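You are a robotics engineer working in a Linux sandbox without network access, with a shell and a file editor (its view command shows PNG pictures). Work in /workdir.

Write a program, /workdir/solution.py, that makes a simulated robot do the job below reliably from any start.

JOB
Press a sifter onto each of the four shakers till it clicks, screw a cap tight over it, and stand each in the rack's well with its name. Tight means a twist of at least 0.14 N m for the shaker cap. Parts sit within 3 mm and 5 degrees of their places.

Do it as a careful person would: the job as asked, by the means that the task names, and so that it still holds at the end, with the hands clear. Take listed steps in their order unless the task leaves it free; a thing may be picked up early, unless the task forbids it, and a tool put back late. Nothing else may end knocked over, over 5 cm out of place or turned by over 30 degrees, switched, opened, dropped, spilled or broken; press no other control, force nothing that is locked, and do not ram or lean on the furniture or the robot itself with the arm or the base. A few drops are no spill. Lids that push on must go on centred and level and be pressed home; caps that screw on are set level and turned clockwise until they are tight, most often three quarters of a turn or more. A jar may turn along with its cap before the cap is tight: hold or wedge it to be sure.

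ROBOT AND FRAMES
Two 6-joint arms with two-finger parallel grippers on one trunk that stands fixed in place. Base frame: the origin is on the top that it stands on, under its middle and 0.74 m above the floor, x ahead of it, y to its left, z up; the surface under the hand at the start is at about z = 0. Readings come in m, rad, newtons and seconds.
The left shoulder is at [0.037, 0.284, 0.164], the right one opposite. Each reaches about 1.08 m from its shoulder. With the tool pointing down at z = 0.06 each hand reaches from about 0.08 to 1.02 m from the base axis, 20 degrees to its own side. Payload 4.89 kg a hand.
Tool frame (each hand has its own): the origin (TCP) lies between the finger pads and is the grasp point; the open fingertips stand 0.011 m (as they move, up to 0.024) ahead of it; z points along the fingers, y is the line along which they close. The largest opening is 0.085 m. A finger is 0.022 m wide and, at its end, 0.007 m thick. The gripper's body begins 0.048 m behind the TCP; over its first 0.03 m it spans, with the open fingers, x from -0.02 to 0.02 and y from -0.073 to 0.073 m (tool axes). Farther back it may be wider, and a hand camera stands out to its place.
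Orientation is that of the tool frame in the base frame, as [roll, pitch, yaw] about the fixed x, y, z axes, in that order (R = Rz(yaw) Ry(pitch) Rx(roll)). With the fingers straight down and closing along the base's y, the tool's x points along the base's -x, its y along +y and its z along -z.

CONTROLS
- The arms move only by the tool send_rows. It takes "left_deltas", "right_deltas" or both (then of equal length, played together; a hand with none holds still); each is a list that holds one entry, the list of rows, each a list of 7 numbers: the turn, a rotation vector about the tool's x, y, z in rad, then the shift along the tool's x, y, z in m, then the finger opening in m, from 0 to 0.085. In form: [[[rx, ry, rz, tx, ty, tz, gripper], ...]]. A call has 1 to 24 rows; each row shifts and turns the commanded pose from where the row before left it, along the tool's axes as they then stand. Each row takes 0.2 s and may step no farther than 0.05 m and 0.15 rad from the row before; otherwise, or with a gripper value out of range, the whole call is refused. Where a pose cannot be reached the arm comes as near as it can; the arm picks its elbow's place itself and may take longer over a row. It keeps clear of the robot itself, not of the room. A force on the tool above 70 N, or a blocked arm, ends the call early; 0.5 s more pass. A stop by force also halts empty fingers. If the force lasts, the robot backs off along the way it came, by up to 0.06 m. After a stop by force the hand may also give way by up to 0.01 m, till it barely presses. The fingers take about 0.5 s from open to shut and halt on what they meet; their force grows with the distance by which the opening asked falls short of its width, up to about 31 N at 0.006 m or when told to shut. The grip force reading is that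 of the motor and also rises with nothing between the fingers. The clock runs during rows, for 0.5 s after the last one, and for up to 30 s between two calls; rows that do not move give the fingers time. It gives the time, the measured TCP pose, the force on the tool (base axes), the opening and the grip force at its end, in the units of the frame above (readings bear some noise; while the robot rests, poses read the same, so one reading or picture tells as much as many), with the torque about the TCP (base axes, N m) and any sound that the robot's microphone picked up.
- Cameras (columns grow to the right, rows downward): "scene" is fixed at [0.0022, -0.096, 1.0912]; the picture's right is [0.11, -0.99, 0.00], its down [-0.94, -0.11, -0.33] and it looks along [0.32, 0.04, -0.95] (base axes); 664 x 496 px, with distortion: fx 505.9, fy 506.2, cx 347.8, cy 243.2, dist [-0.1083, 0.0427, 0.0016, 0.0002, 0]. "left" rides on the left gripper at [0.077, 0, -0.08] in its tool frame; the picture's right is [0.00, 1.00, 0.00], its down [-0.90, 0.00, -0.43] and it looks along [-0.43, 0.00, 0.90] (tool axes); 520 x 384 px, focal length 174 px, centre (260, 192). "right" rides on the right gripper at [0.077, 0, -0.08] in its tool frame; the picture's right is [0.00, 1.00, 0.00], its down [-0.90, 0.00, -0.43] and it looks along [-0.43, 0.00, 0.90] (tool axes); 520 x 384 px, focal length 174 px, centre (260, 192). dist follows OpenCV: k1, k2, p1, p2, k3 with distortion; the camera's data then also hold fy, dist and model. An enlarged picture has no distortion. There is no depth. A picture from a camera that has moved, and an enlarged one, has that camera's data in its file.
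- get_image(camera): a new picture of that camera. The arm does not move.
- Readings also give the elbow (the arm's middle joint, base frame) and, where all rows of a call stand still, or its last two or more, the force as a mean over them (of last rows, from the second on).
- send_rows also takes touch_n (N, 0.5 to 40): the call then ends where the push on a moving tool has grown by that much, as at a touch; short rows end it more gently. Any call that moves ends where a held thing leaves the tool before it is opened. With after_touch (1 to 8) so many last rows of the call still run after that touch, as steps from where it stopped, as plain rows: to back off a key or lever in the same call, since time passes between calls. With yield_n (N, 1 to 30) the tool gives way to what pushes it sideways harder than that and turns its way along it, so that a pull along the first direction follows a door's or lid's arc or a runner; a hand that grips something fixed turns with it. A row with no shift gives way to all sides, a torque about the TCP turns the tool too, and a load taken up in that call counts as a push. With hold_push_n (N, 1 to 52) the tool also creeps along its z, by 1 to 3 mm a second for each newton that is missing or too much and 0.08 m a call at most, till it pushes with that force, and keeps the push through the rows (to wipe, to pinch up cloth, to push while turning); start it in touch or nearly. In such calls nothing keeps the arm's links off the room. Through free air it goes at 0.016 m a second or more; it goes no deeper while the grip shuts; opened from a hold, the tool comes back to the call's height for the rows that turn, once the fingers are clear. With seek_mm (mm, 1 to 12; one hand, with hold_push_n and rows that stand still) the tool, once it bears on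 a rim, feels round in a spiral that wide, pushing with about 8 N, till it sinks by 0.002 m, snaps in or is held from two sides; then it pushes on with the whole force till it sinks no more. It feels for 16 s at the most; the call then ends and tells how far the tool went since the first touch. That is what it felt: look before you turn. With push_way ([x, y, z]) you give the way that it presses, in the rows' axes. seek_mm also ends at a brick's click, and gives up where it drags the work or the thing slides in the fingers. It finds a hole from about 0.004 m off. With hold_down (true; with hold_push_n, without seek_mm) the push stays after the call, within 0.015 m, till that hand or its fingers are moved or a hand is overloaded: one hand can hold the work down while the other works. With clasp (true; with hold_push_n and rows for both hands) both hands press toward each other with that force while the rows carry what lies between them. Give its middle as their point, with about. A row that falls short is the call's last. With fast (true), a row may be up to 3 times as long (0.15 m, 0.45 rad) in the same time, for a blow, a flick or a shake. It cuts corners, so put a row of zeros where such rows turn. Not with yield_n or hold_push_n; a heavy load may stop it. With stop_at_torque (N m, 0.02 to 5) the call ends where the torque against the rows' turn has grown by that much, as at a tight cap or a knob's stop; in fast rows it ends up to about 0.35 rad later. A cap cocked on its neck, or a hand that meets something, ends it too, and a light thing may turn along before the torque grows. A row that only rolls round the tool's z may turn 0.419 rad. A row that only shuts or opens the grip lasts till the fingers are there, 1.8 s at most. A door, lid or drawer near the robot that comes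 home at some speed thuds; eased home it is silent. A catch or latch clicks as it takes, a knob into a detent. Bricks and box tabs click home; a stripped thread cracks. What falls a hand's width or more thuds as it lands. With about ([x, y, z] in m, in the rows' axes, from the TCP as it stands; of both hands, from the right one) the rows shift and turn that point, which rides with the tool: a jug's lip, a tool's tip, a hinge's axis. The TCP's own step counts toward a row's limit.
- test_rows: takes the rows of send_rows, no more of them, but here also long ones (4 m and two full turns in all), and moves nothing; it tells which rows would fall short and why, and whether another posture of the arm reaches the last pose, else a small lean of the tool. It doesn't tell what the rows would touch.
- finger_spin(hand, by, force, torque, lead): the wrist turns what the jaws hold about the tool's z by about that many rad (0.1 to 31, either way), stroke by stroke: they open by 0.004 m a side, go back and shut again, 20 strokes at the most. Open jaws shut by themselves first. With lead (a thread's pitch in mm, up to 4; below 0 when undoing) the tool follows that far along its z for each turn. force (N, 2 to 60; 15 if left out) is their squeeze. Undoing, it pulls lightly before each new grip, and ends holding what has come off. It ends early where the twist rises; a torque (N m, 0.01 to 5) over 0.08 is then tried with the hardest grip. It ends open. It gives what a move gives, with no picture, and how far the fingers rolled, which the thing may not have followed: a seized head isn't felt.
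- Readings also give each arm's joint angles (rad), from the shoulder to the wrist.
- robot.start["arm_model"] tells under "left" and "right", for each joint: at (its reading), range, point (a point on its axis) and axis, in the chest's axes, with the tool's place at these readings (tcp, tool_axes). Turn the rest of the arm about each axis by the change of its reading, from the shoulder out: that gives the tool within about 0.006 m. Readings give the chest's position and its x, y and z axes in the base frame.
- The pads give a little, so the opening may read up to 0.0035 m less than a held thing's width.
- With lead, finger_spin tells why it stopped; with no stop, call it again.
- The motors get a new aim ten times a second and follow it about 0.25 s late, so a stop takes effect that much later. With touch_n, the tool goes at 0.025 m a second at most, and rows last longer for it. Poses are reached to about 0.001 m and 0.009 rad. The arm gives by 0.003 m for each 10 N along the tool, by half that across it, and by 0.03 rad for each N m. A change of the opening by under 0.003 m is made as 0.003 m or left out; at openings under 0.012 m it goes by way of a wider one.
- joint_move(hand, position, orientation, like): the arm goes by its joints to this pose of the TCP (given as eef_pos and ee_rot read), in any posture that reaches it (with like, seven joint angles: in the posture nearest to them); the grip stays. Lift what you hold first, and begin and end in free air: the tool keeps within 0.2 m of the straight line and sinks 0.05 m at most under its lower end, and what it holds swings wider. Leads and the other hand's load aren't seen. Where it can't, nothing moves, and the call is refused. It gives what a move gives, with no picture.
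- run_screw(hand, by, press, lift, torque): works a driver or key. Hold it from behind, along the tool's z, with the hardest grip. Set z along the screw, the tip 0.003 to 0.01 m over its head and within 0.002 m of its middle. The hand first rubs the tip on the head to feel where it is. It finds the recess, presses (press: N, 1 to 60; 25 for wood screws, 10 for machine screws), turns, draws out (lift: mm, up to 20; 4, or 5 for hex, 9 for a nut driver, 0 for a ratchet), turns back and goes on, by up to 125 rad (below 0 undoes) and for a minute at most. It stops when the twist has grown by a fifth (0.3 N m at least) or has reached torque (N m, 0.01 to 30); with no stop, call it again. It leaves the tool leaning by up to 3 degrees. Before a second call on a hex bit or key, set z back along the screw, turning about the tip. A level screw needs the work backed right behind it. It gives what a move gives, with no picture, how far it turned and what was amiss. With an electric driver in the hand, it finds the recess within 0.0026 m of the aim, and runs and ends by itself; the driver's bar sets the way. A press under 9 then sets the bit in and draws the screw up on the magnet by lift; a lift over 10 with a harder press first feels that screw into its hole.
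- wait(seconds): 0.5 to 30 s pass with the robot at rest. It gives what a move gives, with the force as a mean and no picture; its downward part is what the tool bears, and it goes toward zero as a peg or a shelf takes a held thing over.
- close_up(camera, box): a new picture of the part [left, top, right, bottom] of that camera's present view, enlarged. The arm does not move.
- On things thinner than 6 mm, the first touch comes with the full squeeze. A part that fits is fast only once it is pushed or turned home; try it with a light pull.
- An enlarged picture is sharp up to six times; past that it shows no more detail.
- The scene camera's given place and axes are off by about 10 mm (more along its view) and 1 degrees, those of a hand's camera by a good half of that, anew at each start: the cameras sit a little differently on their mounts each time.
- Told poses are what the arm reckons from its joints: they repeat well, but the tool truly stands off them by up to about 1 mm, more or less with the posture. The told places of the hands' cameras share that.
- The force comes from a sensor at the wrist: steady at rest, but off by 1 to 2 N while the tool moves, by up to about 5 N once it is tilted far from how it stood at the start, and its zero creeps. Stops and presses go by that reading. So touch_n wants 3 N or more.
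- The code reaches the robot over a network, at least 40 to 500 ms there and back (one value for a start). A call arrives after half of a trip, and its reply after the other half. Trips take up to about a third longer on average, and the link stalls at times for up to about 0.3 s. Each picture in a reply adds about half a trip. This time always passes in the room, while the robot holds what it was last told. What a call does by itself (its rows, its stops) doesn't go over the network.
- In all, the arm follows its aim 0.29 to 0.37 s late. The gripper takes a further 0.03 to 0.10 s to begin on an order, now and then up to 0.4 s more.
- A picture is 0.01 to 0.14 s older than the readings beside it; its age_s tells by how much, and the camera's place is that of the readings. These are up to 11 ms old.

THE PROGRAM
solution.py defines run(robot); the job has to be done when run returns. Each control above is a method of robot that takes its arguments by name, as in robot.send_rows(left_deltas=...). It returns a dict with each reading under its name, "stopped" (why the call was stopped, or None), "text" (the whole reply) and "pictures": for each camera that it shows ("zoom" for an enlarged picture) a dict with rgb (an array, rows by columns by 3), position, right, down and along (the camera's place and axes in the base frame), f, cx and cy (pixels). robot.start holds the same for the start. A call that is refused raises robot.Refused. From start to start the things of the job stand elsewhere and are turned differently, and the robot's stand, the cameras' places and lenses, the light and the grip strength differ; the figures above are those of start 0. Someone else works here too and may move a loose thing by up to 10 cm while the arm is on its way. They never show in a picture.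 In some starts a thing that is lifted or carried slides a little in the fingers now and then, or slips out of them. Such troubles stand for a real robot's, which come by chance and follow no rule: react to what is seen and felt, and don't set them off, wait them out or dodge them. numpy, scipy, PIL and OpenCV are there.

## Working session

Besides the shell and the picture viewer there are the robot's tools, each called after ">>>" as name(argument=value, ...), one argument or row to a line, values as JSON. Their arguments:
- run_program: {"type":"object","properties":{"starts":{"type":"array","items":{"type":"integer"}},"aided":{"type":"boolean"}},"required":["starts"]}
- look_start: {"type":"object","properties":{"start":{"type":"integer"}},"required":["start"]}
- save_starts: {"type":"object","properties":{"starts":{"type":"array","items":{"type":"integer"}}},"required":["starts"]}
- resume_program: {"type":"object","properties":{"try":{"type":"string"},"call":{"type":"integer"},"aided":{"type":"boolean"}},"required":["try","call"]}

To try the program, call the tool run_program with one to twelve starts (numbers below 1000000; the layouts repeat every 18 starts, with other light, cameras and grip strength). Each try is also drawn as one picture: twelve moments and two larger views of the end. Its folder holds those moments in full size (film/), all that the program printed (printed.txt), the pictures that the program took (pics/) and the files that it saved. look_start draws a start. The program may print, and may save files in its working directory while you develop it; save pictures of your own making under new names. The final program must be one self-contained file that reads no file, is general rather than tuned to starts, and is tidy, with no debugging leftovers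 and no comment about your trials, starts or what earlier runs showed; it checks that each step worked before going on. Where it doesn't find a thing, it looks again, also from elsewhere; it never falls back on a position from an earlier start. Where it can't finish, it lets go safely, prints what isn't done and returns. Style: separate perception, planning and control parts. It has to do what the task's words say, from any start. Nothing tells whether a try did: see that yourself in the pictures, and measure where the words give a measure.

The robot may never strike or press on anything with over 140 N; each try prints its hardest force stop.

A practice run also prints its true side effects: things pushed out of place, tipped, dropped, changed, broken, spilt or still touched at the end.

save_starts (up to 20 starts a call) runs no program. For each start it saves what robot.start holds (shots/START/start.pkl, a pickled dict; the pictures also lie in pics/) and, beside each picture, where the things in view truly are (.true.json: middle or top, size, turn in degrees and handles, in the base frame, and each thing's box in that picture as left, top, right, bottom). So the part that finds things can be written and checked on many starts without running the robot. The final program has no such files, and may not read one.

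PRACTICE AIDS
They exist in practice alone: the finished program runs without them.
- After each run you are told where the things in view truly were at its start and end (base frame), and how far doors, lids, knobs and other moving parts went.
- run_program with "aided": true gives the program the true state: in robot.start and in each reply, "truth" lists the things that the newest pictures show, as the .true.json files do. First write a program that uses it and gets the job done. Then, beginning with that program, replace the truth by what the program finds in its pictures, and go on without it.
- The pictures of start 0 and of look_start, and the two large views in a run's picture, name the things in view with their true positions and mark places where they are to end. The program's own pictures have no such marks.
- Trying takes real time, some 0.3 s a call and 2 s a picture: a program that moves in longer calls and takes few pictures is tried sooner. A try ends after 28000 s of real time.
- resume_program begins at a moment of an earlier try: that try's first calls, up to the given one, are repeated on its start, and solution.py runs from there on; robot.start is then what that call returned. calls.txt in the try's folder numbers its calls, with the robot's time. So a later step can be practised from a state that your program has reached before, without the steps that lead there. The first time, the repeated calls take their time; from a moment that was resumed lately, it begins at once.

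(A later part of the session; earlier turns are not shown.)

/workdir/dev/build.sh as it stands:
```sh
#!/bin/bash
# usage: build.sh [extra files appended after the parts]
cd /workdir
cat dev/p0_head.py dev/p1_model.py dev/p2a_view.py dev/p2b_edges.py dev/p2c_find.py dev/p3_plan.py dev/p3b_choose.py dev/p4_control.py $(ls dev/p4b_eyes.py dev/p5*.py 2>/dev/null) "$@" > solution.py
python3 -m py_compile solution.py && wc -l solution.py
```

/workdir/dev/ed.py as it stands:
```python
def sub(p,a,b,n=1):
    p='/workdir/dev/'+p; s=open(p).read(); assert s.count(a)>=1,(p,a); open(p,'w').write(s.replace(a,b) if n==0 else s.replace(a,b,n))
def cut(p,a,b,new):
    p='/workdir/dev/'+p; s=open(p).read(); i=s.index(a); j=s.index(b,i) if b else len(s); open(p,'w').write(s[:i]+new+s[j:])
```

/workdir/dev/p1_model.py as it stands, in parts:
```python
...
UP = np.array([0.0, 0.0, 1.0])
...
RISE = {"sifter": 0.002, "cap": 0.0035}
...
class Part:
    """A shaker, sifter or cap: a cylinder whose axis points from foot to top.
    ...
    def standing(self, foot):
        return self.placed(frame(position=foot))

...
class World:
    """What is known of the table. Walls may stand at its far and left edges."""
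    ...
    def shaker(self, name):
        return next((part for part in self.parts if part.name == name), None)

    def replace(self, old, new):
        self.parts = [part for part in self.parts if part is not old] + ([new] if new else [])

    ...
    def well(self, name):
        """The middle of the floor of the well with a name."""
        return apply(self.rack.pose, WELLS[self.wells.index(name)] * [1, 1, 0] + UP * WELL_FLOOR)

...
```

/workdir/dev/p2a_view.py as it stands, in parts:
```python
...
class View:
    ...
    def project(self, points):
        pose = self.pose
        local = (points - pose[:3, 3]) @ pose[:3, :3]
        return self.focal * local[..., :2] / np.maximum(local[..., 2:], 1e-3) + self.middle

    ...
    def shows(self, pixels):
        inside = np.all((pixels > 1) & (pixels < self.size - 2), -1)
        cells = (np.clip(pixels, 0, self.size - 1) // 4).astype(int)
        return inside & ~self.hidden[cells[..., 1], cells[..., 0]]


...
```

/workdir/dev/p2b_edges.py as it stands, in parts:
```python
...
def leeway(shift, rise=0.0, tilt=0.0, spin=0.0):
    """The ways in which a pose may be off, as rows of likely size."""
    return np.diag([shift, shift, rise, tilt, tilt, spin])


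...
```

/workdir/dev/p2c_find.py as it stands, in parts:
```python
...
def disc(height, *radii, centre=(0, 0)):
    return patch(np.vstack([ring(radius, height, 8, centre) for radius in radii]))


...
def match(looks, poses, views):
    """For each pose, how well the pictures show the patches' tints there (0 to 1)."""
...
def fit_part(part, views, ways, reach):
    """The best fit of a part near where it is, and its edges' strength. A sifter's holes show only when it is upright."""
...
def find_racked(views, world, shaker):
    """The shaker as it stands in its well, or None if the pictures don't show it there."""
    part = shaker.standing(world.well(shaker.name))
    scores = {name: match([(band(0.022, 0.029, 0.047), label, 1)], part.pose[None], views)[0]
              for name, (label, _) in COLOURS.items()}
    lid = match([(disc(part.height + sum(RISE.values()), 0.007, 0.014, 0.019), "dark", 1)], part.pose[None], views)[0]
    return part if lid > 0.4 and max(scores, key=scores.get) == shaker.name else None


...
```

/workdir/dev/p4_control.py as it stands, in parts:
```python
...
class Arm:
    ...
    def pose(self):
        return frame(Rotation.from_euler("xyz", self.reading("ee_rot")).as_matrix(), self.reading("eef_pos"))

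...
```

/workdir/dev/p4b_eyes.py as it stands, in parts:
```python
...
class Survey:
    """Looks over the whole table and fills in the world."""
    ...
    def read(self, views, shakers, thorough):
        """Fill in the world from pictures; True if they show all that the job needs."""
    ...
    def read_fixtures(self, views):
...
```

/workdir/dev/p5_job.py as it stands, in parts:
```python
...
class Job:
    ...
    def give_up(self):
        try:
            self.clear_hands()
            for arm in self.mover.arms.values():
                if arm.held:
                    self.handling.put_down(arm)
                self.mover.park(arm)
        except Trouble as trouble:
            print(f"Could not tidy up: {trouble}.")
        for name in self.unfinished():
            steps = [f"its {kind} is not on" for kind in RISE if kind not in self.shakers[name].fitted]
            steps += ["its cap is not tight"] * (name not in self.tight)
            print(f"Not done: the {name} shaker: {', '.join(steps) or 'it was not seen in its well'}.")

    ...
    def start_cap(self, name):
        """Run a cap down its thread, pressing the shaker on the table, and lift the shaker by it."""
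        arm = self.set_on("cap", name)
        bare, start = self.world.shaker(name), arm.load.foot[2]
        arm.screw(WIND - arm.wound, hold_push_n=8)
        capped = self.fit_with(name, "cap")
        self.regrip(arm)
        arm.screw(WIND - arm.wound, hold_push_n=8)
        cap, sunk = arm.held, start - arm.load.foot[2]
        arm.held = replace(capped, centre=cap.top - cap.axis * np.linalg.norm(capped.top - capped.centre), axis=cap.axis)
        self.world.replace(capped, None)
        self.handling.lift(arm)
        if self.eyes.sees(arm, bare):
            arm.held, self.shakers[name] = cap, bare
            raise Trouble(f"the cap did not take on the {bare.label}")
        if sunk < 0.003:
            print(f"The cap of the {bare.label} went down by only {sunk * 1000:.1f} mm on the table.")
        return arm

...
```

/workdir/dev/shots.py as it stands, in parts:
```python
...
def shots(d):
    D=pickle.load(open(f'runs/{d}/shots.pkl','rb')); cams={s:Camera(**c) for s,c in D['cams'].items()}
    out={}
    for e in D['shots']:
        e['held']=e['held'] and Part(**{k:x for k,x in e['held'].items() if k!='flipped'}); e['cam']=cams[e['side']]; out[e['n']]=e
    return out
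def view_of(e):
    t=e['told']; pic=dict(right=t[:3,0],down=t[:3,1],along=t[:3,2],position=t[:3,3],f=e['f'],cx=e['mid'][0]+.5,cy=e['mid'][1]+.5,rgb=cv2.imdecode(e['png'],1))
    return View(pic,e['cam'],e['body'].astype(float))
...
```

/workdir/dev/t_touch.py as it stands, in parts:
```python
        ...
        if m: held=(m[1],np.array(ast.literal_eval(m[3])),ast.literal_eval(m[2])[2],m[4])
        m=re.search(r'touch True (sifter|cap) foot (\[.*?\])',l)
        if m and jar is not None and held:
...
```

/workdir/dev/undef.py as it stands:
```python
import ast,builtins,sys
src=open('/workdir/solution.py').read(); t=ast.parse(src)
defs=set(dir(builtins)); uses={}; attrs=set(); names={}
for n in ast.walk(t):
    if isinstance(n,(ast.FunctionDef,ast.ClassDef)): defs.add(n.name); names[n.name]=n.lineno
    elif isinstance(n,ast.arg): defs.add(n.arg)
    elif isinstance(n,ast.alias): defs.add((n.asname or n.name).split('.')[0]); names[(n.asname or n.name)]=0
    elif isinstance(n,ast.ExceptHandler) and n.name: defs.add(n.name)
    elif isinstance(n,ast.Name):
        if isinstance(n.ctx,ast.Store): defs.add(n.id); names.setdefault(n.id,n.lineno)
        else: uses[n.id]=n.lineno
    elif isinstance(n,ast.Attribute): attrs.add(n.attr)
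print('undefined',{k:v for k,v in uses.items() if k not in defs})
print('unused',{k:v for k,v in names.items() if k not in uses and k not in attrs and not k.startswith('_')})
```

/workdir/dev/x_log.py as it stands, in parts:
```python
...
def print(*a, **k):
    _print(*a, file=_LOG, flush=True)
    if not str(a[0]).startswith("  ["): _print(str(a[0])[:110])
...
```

View /workdir/view/a.png

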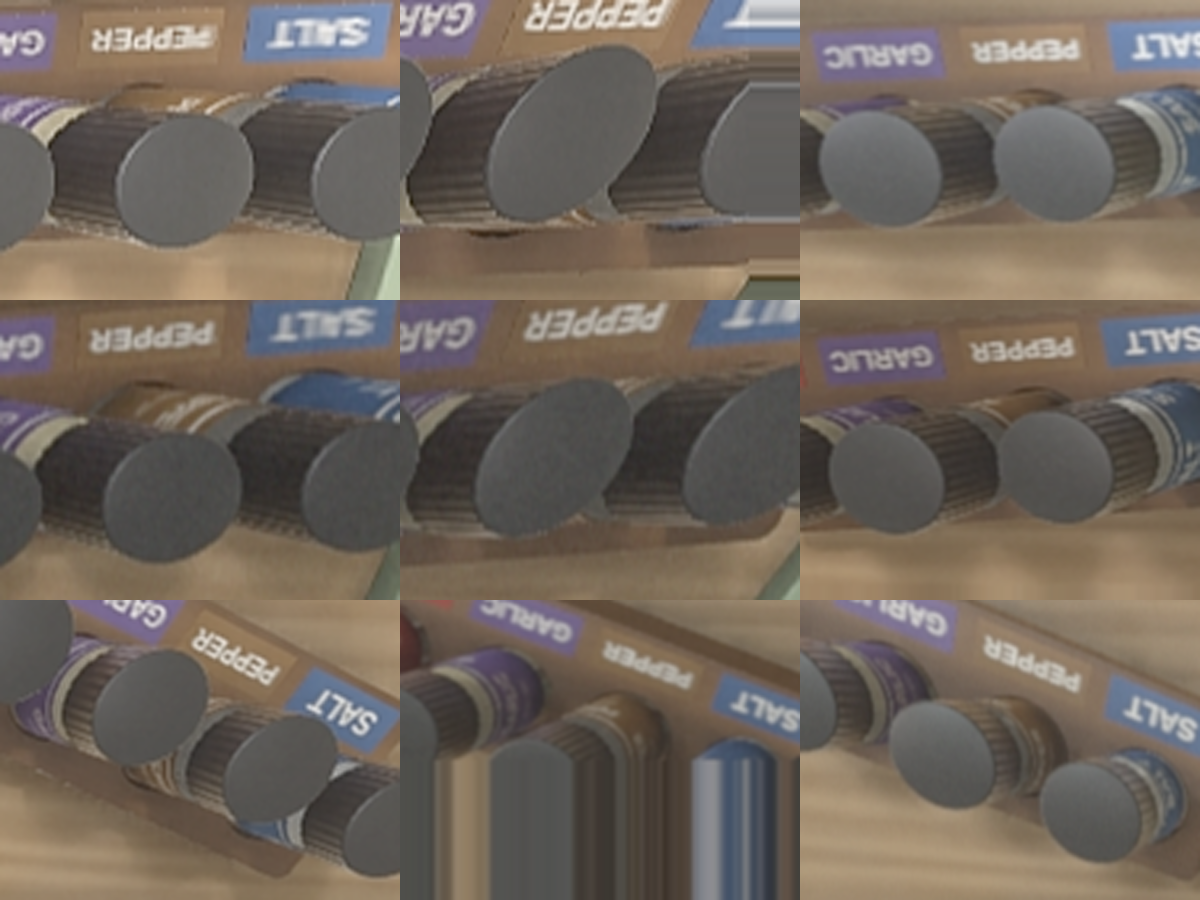

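```bash
cd /workdir; cat > dev/t_racked2.py <<'E'
# lid scores of all wells in mid-job surveys
exec(open('dev/shots.py').read())
exec(open('dev/p4b_eyes.py').read())
import re,types
from multiprocessing import Pool
def job(d):
    S=shots(d); L=open(f'runs/{d}/log.txt').read(); out=[]
    R=[int(x) for x in re.findall(r'\[(\d+) t\d+\] == round',L)]; U=[int(x) for x in re.findall(r'\[(\d+) t\d+\] survey',L)]
    I=[int(x) for x in re.findall(r'\[(\d+) t\d+\] == stand_in_well',L)]
    for lo in R:
        k=sum(i<lo for i in I); hi=min([u for u in U if u>lo],default=None)
        if not 0<k<4 or hi is None or len(out)>=2: continue
        W=World(); sv=Survey(types.SimpleNamespace(world=W),types.SimpleNamespace(arms={}),None)
        sv.read_fixtures([view_of(e) for n,e in S.items() if n<=U[0] and e['tool'][2,3]>.2])
        E=[e for n,e in S.items() if lo<n<=hi and e['tool'][2,3]>.2][:16]; V=[view_of(e) for e in E]
        sv.read_fixtures(V); T=[t for e in E for t in e['truth']]; o=f"{d} {lo}"
        for name in W.wells:
            part=Part('shaker',np.zeros(3),UP,name,('sifter','cap')).standing(W.well(name))
            full=any(t['name']==name+' shaker' and np.linalg.norm(part.centre-t['centre'])<.01 for t in T)
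            lid=match([(disc(part.height + sum(RISE.values()), 0.007, 0.014, 0.019), "dark", 1)], part.pose[None], V)[0]
            st=fit_part(part,[v for v in V if v.shows(v.project(part.top))],leeway(0.001),0.003)[1]
            o+=f" | {'FULL' if full else 'none'} {lid*100:2.0f} e{st*100:2.0f}"
        out.append(o)
    return out
with Pool(2) as P: print('\n'.join(sum(P.map(job,[d[5:] for a in sys.argv[1:] for d in sorted(glob.glob(f'runs/{a}'))],1),[])))
E
python3 dev/t_racked2.py '01[78]*' '020_start5'
```

```text
017_start13 189 | none  4 e24 | none  6 e23 | FULL 71 e47 | none  4 e20
017_start13 391 | none  4 e22 | FULL 68 e41 | FULL 69 e44 | none  4 e20
017_start8 466 | FULL 76 e49 | FULL 65 e45 | none  5 e20 | FULL 84 e55
018_start12 198 | FULL 75 e53 | none  7 e19 | none  3 e19 | none  4 e20
018_start12 323 | FULL 74 e52 | none  7 e19 | none  3 e20 | FULL 75 e42
018_start2 170 | FULL 84 e52 | none  6 e20 | none  4 e18 | none  5 e18
018_start4 218 | none  4 e20 | FULL 71 e50 | none  4 e19 | none 14 e20
018_start4 435 | FULL 67 e46 | FULL 71 e43 | FULL 68 e47 | none  5 e22
018_start5 362 | none  3 e18 | none  2 e22 | FULL 78 e46 | FULL 82 e48
018_start5 454 | none  3 e19 | none  3 e21 | FULL 77 e46 | FULL 82 e48
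018_start6 211 | none  4 e23 | none  4 e23 | FULL 79 e51 | none  3 e20
018_start6 257 | none  5 e22 | none  4 e23 | FULL 79 e52 | none  3 e20
```

```bash
cd /workdir; python3 - <<'E'
exec(open('/workdir/dev/ed.py').read())
sub('p2c_find.py','''    return part if lid > 0.4 and max(scores, key=scores.get) == shaker.name else None''','''    return part if lid > 0.4 and scores[shaker.name] > max(scores.values()) - 0.06 else None''')
sub('p2c_find.py','''"""The shaker as it stands in its well, or None if the pictures don't show it there."""''','''"""The shaker as it stands in its well, if its cap shows there and no other shaker's label; else None."""''')
E
dev/build.sh dev/x_log.py; python3 dev/undef.py
```

```text
2451 solution.py
undefined {}
unused {}
```

>>> run_program(
  starts=[42,50],
  aided=true,
)

```text
start 42: the program ran to its end; ended at 1115 s after 586 calls; force stops 0; side effects: none; picture: runs/022_start42/film.png
truly, at the start (base frame, m): shaker rack middle [0.35, 0.04, 0.014], turned -90.0 degrees; salt shaker middle [0.366, -0.449, 0.022], turned -170.0 degrees; pepper shaker middle [0.561, 0.346, 0.022], turned -97.0 degrees; garlic shaker middle [0.2, -0.079, 0.04], turned 68.0 degrees; cayenne shaker middle [0.138, 0.286, 0.022], turned 85.0 degrees; sifter middle [0.24, -0.193, 0.015], turned -143.0 degrees; shaker cap middle [0.42, -0.232, 0.022], turned -176.0 degrees; sifter middle [0.478, 0.517, 0.005], turned -112.0 degrees; shaker cap middle [0.222, 0.473, 0.018], turned -137.0 degrees; sifter middle [0.286, -0.4, 0.015], turned 33.0 degrees; shaker cap middle [0.337, -0.179, 0.022], turned 100.0 degrees; sifter middle [0.243, 0.295, 0.015], turned -89.0 degrees; shaker cap middle [0.479, 0.452, 0.022], turned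 -96.0 degrees; leaflet middle [0.605, 0.04, 0.133], turned -90.0 degrees; green board middle [0.355, 0.342, 0.005], turned -97.0 degrees; green board middle [0.35, -0.262, 0.005], turned -79.0 degrees
truly, at the end (base frame, m): shaker rack middle [0.35, 0.04, 0.014], turned -90.0 degrees; salt shaker middle [0.36, 0.135, 0.048], turned -8.0 degrees; pepper shaker middle [0.36, 0.072, 0.048], turned -125.0 degrees; garlic shaker middle [0.36, 0.007, 0.048], turned -9.0 degrees; cayenne shaker middle [0.36, -0.056, 0.048], turned 143.0 degrees; shaker cap middle [0.36, 0.135, 0.082], turned -64.0 degrees; sifter middle [0.36, 0.135, 0.085], turned 88.0 degrees; shaker cap middle [0.36, -0.056, 0.082], turned -25.0 degrees; shaker cap middle [0.36, 0.007, 0.082], turned -132.0 degrees; shaker cap middle [0.36, 0.072, 0.082], turned -36.0 degrees; green board middle [0.355, 0.342, 0.005], turned -97.0 degrees; green board middle [0.35, -0.262, 0.005], turned -79.0 degrees
The garlic shaker's cap is tight: it took 0.20 N m or more.
The salt shaker's cap is tight: it took 0.20 N m or more.
The pepper shaker's cap is tight: it took 0.20 N m or more.
Looking again: the left hand missed the sifter.
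The cayenne shaker's cap is tight: it took 0.20 N m or more.
Done: all four shakers have their sifters, are capped tight and stand in their wells.

start 50: the program ran to its end; ended at 1375 s after 612 calls; force stops 0; side effects: none; picture: runs/022_start50/film.png
truly, at the start (base frame, m): shaker rack middle [0.327, 0.024, 0.014], turned -87.0 degrees; salt shaker middle [0.526, -0.356, 0.05], turned -32.0 degrees; pepper shaker middle [0.47, 0.56, 0.022], turned 3.0 degrees; garlic shaker middle [0.369, -0.47, 0.022], turned 8.0 degrees; cayenne shaker middle [0.202, 0.32, 0.05], turned -6.0 degrees; sifter middle [0.446, -0.152, 0.015], turned 154.0 degrees; shaker cap middle [0.185, -0.199, 0.018], turned 46.0 degrees; shaker cap middle [0.252, 0.399, 0.022], turned -47.0 degrees; sifter middle [0.145, 0.171, 0.005], turned 76.0 degrees; shaker cap middle [0.206, -0.356, 0.017], turned 38.0 degrees; sifter middle [0.276, 0.206, 0.005], turned 18.0 degrees; leaflet middle [0.615, 0.042, 0.133], turned -91.0 degrees; green board middle [0.364, -0.28, 0.005], turned -82.0 degrees; green board middle [0.34, 0.373, 0.005], turned -91.0 degrees
truly, at the end (base frame, m): shaker rack middle [0.327, 0.024, 0.014], turned -87.0 degrees; salt shaker middle [0.332, 0.12, 0.048], turned -55.0 degrees; pepper shaker middle [0.335, 0.057, 0.048], turned 56.0 degrees; garlic shaker middle [0.338, -0.007, 0.048], turned 91.0 degrees; cayenne shaker middle [0.341, -0.072, 0.048], turned -150.0 degrees; shaker cap middle [0.332, 0.12, 0.082], turned 120.0 degrees; shaker cap middle [0.341, -0.072, 0.082], turned -8.0 degrees; shaker cap middle [0.335, 0.057, 0.082], turned 171.0 degrees; shaker cap middle [0.338, -0.007, 0.082], turned -87.0 degrees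; green board middle [0.338, 0.375, 0.005], turned -90.0 degrees; green board middle [0.364, -0.28, 0.005], turned -82.0 degrees
The cayenne shaker's cap is tight: it took 0.20 N m or more.
The salt shaker's cap is tight: it took 0.20 N m or more.
The garlic shaker's cap is tight: it took 0.20 N m or more.
The pepper shaker's cap is tight: it took 0.20 N m or more.
Done: all four shakers have their sifters, are capped tight and stand in their wells.
```

```bash
cd /workdir; cat > dev/digest.py <<'E'
# digest.py RUNGLOB : one line per try + troubles
import re,glob,sys,ast,numpy as np
for f in sorted(glob.glob(f'runs/{sys.argv[1]}/log.txt')):
    L=open(f).read().splitlines(); seq=''; slides=0; notes=[]
    for l in L:
        m=re.search(r'touch True (sifter|cap) foot (\[.*?\])',l)
        if m:
            z=ast.literal_eval(m[2])[2]
            if z>60: seq+= (m[1][0].upper()+' ' if z%100<(76 if m[1]=='sifter' else 71) or (83<z<86 and m[1]=='sifter') else m[1][0])
        m=re.search(r'held .* moved (\[.*?\])',l)
        if m and np.linalg.norm(ast.literal_eval(m[1]))>3: slides+=1
        if l.startswith(('Look','Not done','Could','Trace')) or 'went down' in l: notes.append(l.replace('Looking again: ','')[:70])
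        if '!' in l and not re.search(r'heard: (snap|click)\W*$',l): notes.append(l.strip()[:110])
    tz=[re.search(r'took (\S+)',l)[1] for l in L if 'is tight' in l]
    print(f[5:-8],'DONE' if any(l.startswith('Done') for l in L) else 'FAIL',L[-1].strip(),'|',seq,'| slides',slides,'seizes',sum('seize' in l for l in L),'Tz',*tz)
    for n in notes[:int(sys.argv[2]) if len(sys.argv)>2 else 8]: print('     ',n)
E
python3 dev/digest.py '022*'; grep -n -B8 "missed the sifter" runs/022_start42/log.txt | cut -c1-200
```

```text
022_start42 DONE [586 t1115] end pics 124 cpu 118 | S C sS C S C sS C  | slides 1 seizes 23 Tz 0.20 0.20 0.20 0.20
      the left hand missed the sifter.
022_start50 DONE [612 t1375] end pics 114 cpu 113 | S C sS C ssS C S C  | slides 0 seizes 25 Tz 0.20 0.20 0.20 0.20
139-  [401 t802] touch True cayenne shaker foot [247.3, -10.7, 22.4] F [0.1, -0.1, 0.9]
140-  [405 t809] sees cayenne shaker s0.49 [211.5, 6.2, 21.6] shift 6.4 err [-0.5, 0.2, -0.4] tilt 89.8/90
141-  [407 t811] sees cayenne shaker s0.47 [211.7, 6.3, 21.7] shift 0.2 err [-0.3, 0.3, -0.3] tilt 89.8/90
142-  [412 t822] seize left cayenne shaker gap 0.0437 gf 40.6 lean 0.87
143-  [415 t828] held cayenne shaker s0.45 at [-11.5, -0.0, 0.8] moved [0.5, -0.0, 0.7] lean [-44.3, 0.0] err [0.2, -0.0, 0.4] tilt 1.0/2
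144-  [418 t837] touch True cayenne shaker foot [225.4, -0.0, 0.9] F [0.0, 2.0, -0.3]
145-  [420 t840] == press_sifter cayenne
146-  [422 t844] sees sifter s0.76 [242.5, 295.4, 15.0] shift 0.6 err [-0.5, 0.4, -0.0] tilt 0.0/0
147:Looking again: the left hand missed the sifter.
```

```bash
cd /workdir; cat dev/x_flip2.py; sed -n 148,152p runs/022_start42/log.txt | cut -c1-250; grep "^42[2-9] " runs/022_start42/moves.txt | cut -c1-220
```

```text
_run = run
def run(robot):
    global grasp_poses
    if not any(t["name"] == "pepper shaker" and abs(t["centre"][0] - .427) + abs(t["centre"][1] - .324) < .004 for t in robot.start["truth"]):
        return _run(robot)
    job = Job(robot); H, M, W, C, E = job.handling, job.mover, job.world, job.chooser, job.eyes
    try:
        for arm in M.arms.values(): arm.retreat = np.maximum(arm.pose[:3, 3], [-9, -9, .35])
        job.clear_hands(); job.survey.run(list(job.shakers.values()), False)
        done = []
        for kind in ("cap", "sifter"):
            arm = H.fetch([p for p in W.of_kind(kind) if p not in done])
            arm = H.turn_over(arm); E.check_held(arm)
            done.append(H.put_down(arm))
        plain = grasp_poses
        def leaning(part):
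            poses, costs = plain(part)
            return poses, costs + 20 * (np.abs(poses[:, 2, 2]) > 0.62)
        for kind in ("cap", "sifter"):
            grasp_poses = leaning
            arm = H.pick([p for p in W.of_kind(kind) if p not in done and p.tilt < .1])
            grasp_poses = plain
            plan = next(p for s in sorted(C.free_spots(.05), key=lambda s: np.linalg.norm(s - [.36, -.25, 0])) if (p := C.delivery(arm.stance, lying_poses(arm.held, s))))
            C.put_down = lambda stance: plan
            done.append(H.put_down(arm)); del C.put_down
        job.run()
    except Exception:
        print(traceback.format_exc())
    finally:
        pickle.dump(dict(shots=DEV["shots"], cams={s: vars(c) for s, c in job.eyes.cameras.items()}), open("shots.pkl", "wb"))
  [427 t855] == round
  [455 t881] survey True  16 boards 2 table 0.71 0.68 salW(0.360,0.136) pepW(0.360,0.072) garW(0.360,0.008) cay(0.225,-0.001) cap(0.222,0.473) sif(0.318,0.358) cpu 96
  [455 t881] == assemble cayenne shaker
  [455 t881] == press_sifter cayenne
  [457 t894] sees sifter s0.70 [317.7, 357.6, 15.0] shift 0.2 err [-0.3, -0.4, 0.0] tilt 0.0/0
423 846.3 left 4 sum [0.0621, 0.006, -0.2514, 0.001, 0.007, -0.001] 0.057999999999999996 {} -> [0.2484, 0.2746, 0.1338] [-3.141, -0.245, 1.831] [-0.5, -0.1, 0.3] [0.0, -0.09, -0.01] 0.0576
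424 847.8 left 1 sum [0.0, 0.0, 0.0, 0.0, 0.0, 0.0] 0.06 {} -> [0.2487, 0.2737, 0.1338] [-3.141, -0.245, 1.831] [-0.7, 0.0, 0.1] [0.01, -0.11, -0.02] 0.0607
425 852.5 left 12 sum [-0.0002, -0.005, -0.0015, -0.0001, -0.0004, 0.1003] 0.06 {'touch_n': 6.0} -> [0.2425, 0.2968, 0.0366] [-3.14, -0.238, 1.832] [0.5, 0.0, 0.8] [-0.02, 0.03, 0.02] 0.0607
426 853.4 left 1 sum [-0.0015, 0.002, -0.0006, 0.0001, -0.0004, 0.0002] 0.06 {} -> [0.2424, 0.2969, 0.0366] [-3.14, -0.238, 1.832] [0.2, -0.2, 0.6] [0.02, 0.0, 0.01] 0.0607
427 854.6 left 1 sum [0.0, 0.0, 0.0, 0.0, 0.0, 0.0] 0.0 {} -> [0.2424, 0.2969, 0.0366] [-3.14, -0.238, 1.832] [0.1, -0.1, 0.7] [-0.02, -0.02, 0.0] 0.0
428 855.9 left 1 sum [0.0, 0.0, 0.0, 0.0, 0.0, 0.0] 0.06 {} -> [0.2424, 0.2969, 0.0365] [-3.14, -0.238, 1.832] [0.3, -0.2, 0.7] [0.0, 0.01, 0.01] 0.0607
429 857.5 left 5 sum [-0.0, -0.0, 0.0, -0.0002, -0.0004, -0.1] 0.06 {} -> [0.2477, 0.274, 0.1336] [3.141, -0.238, 1.832] [-0.4, 0.5, 0.2] [-0.07, -0.07, 0.0] 0.0607
```

```bash
cd /workdir; dev/build.sh dev/x_log.py dev/x_flip2.py
```

```text
2482 solution.py
```

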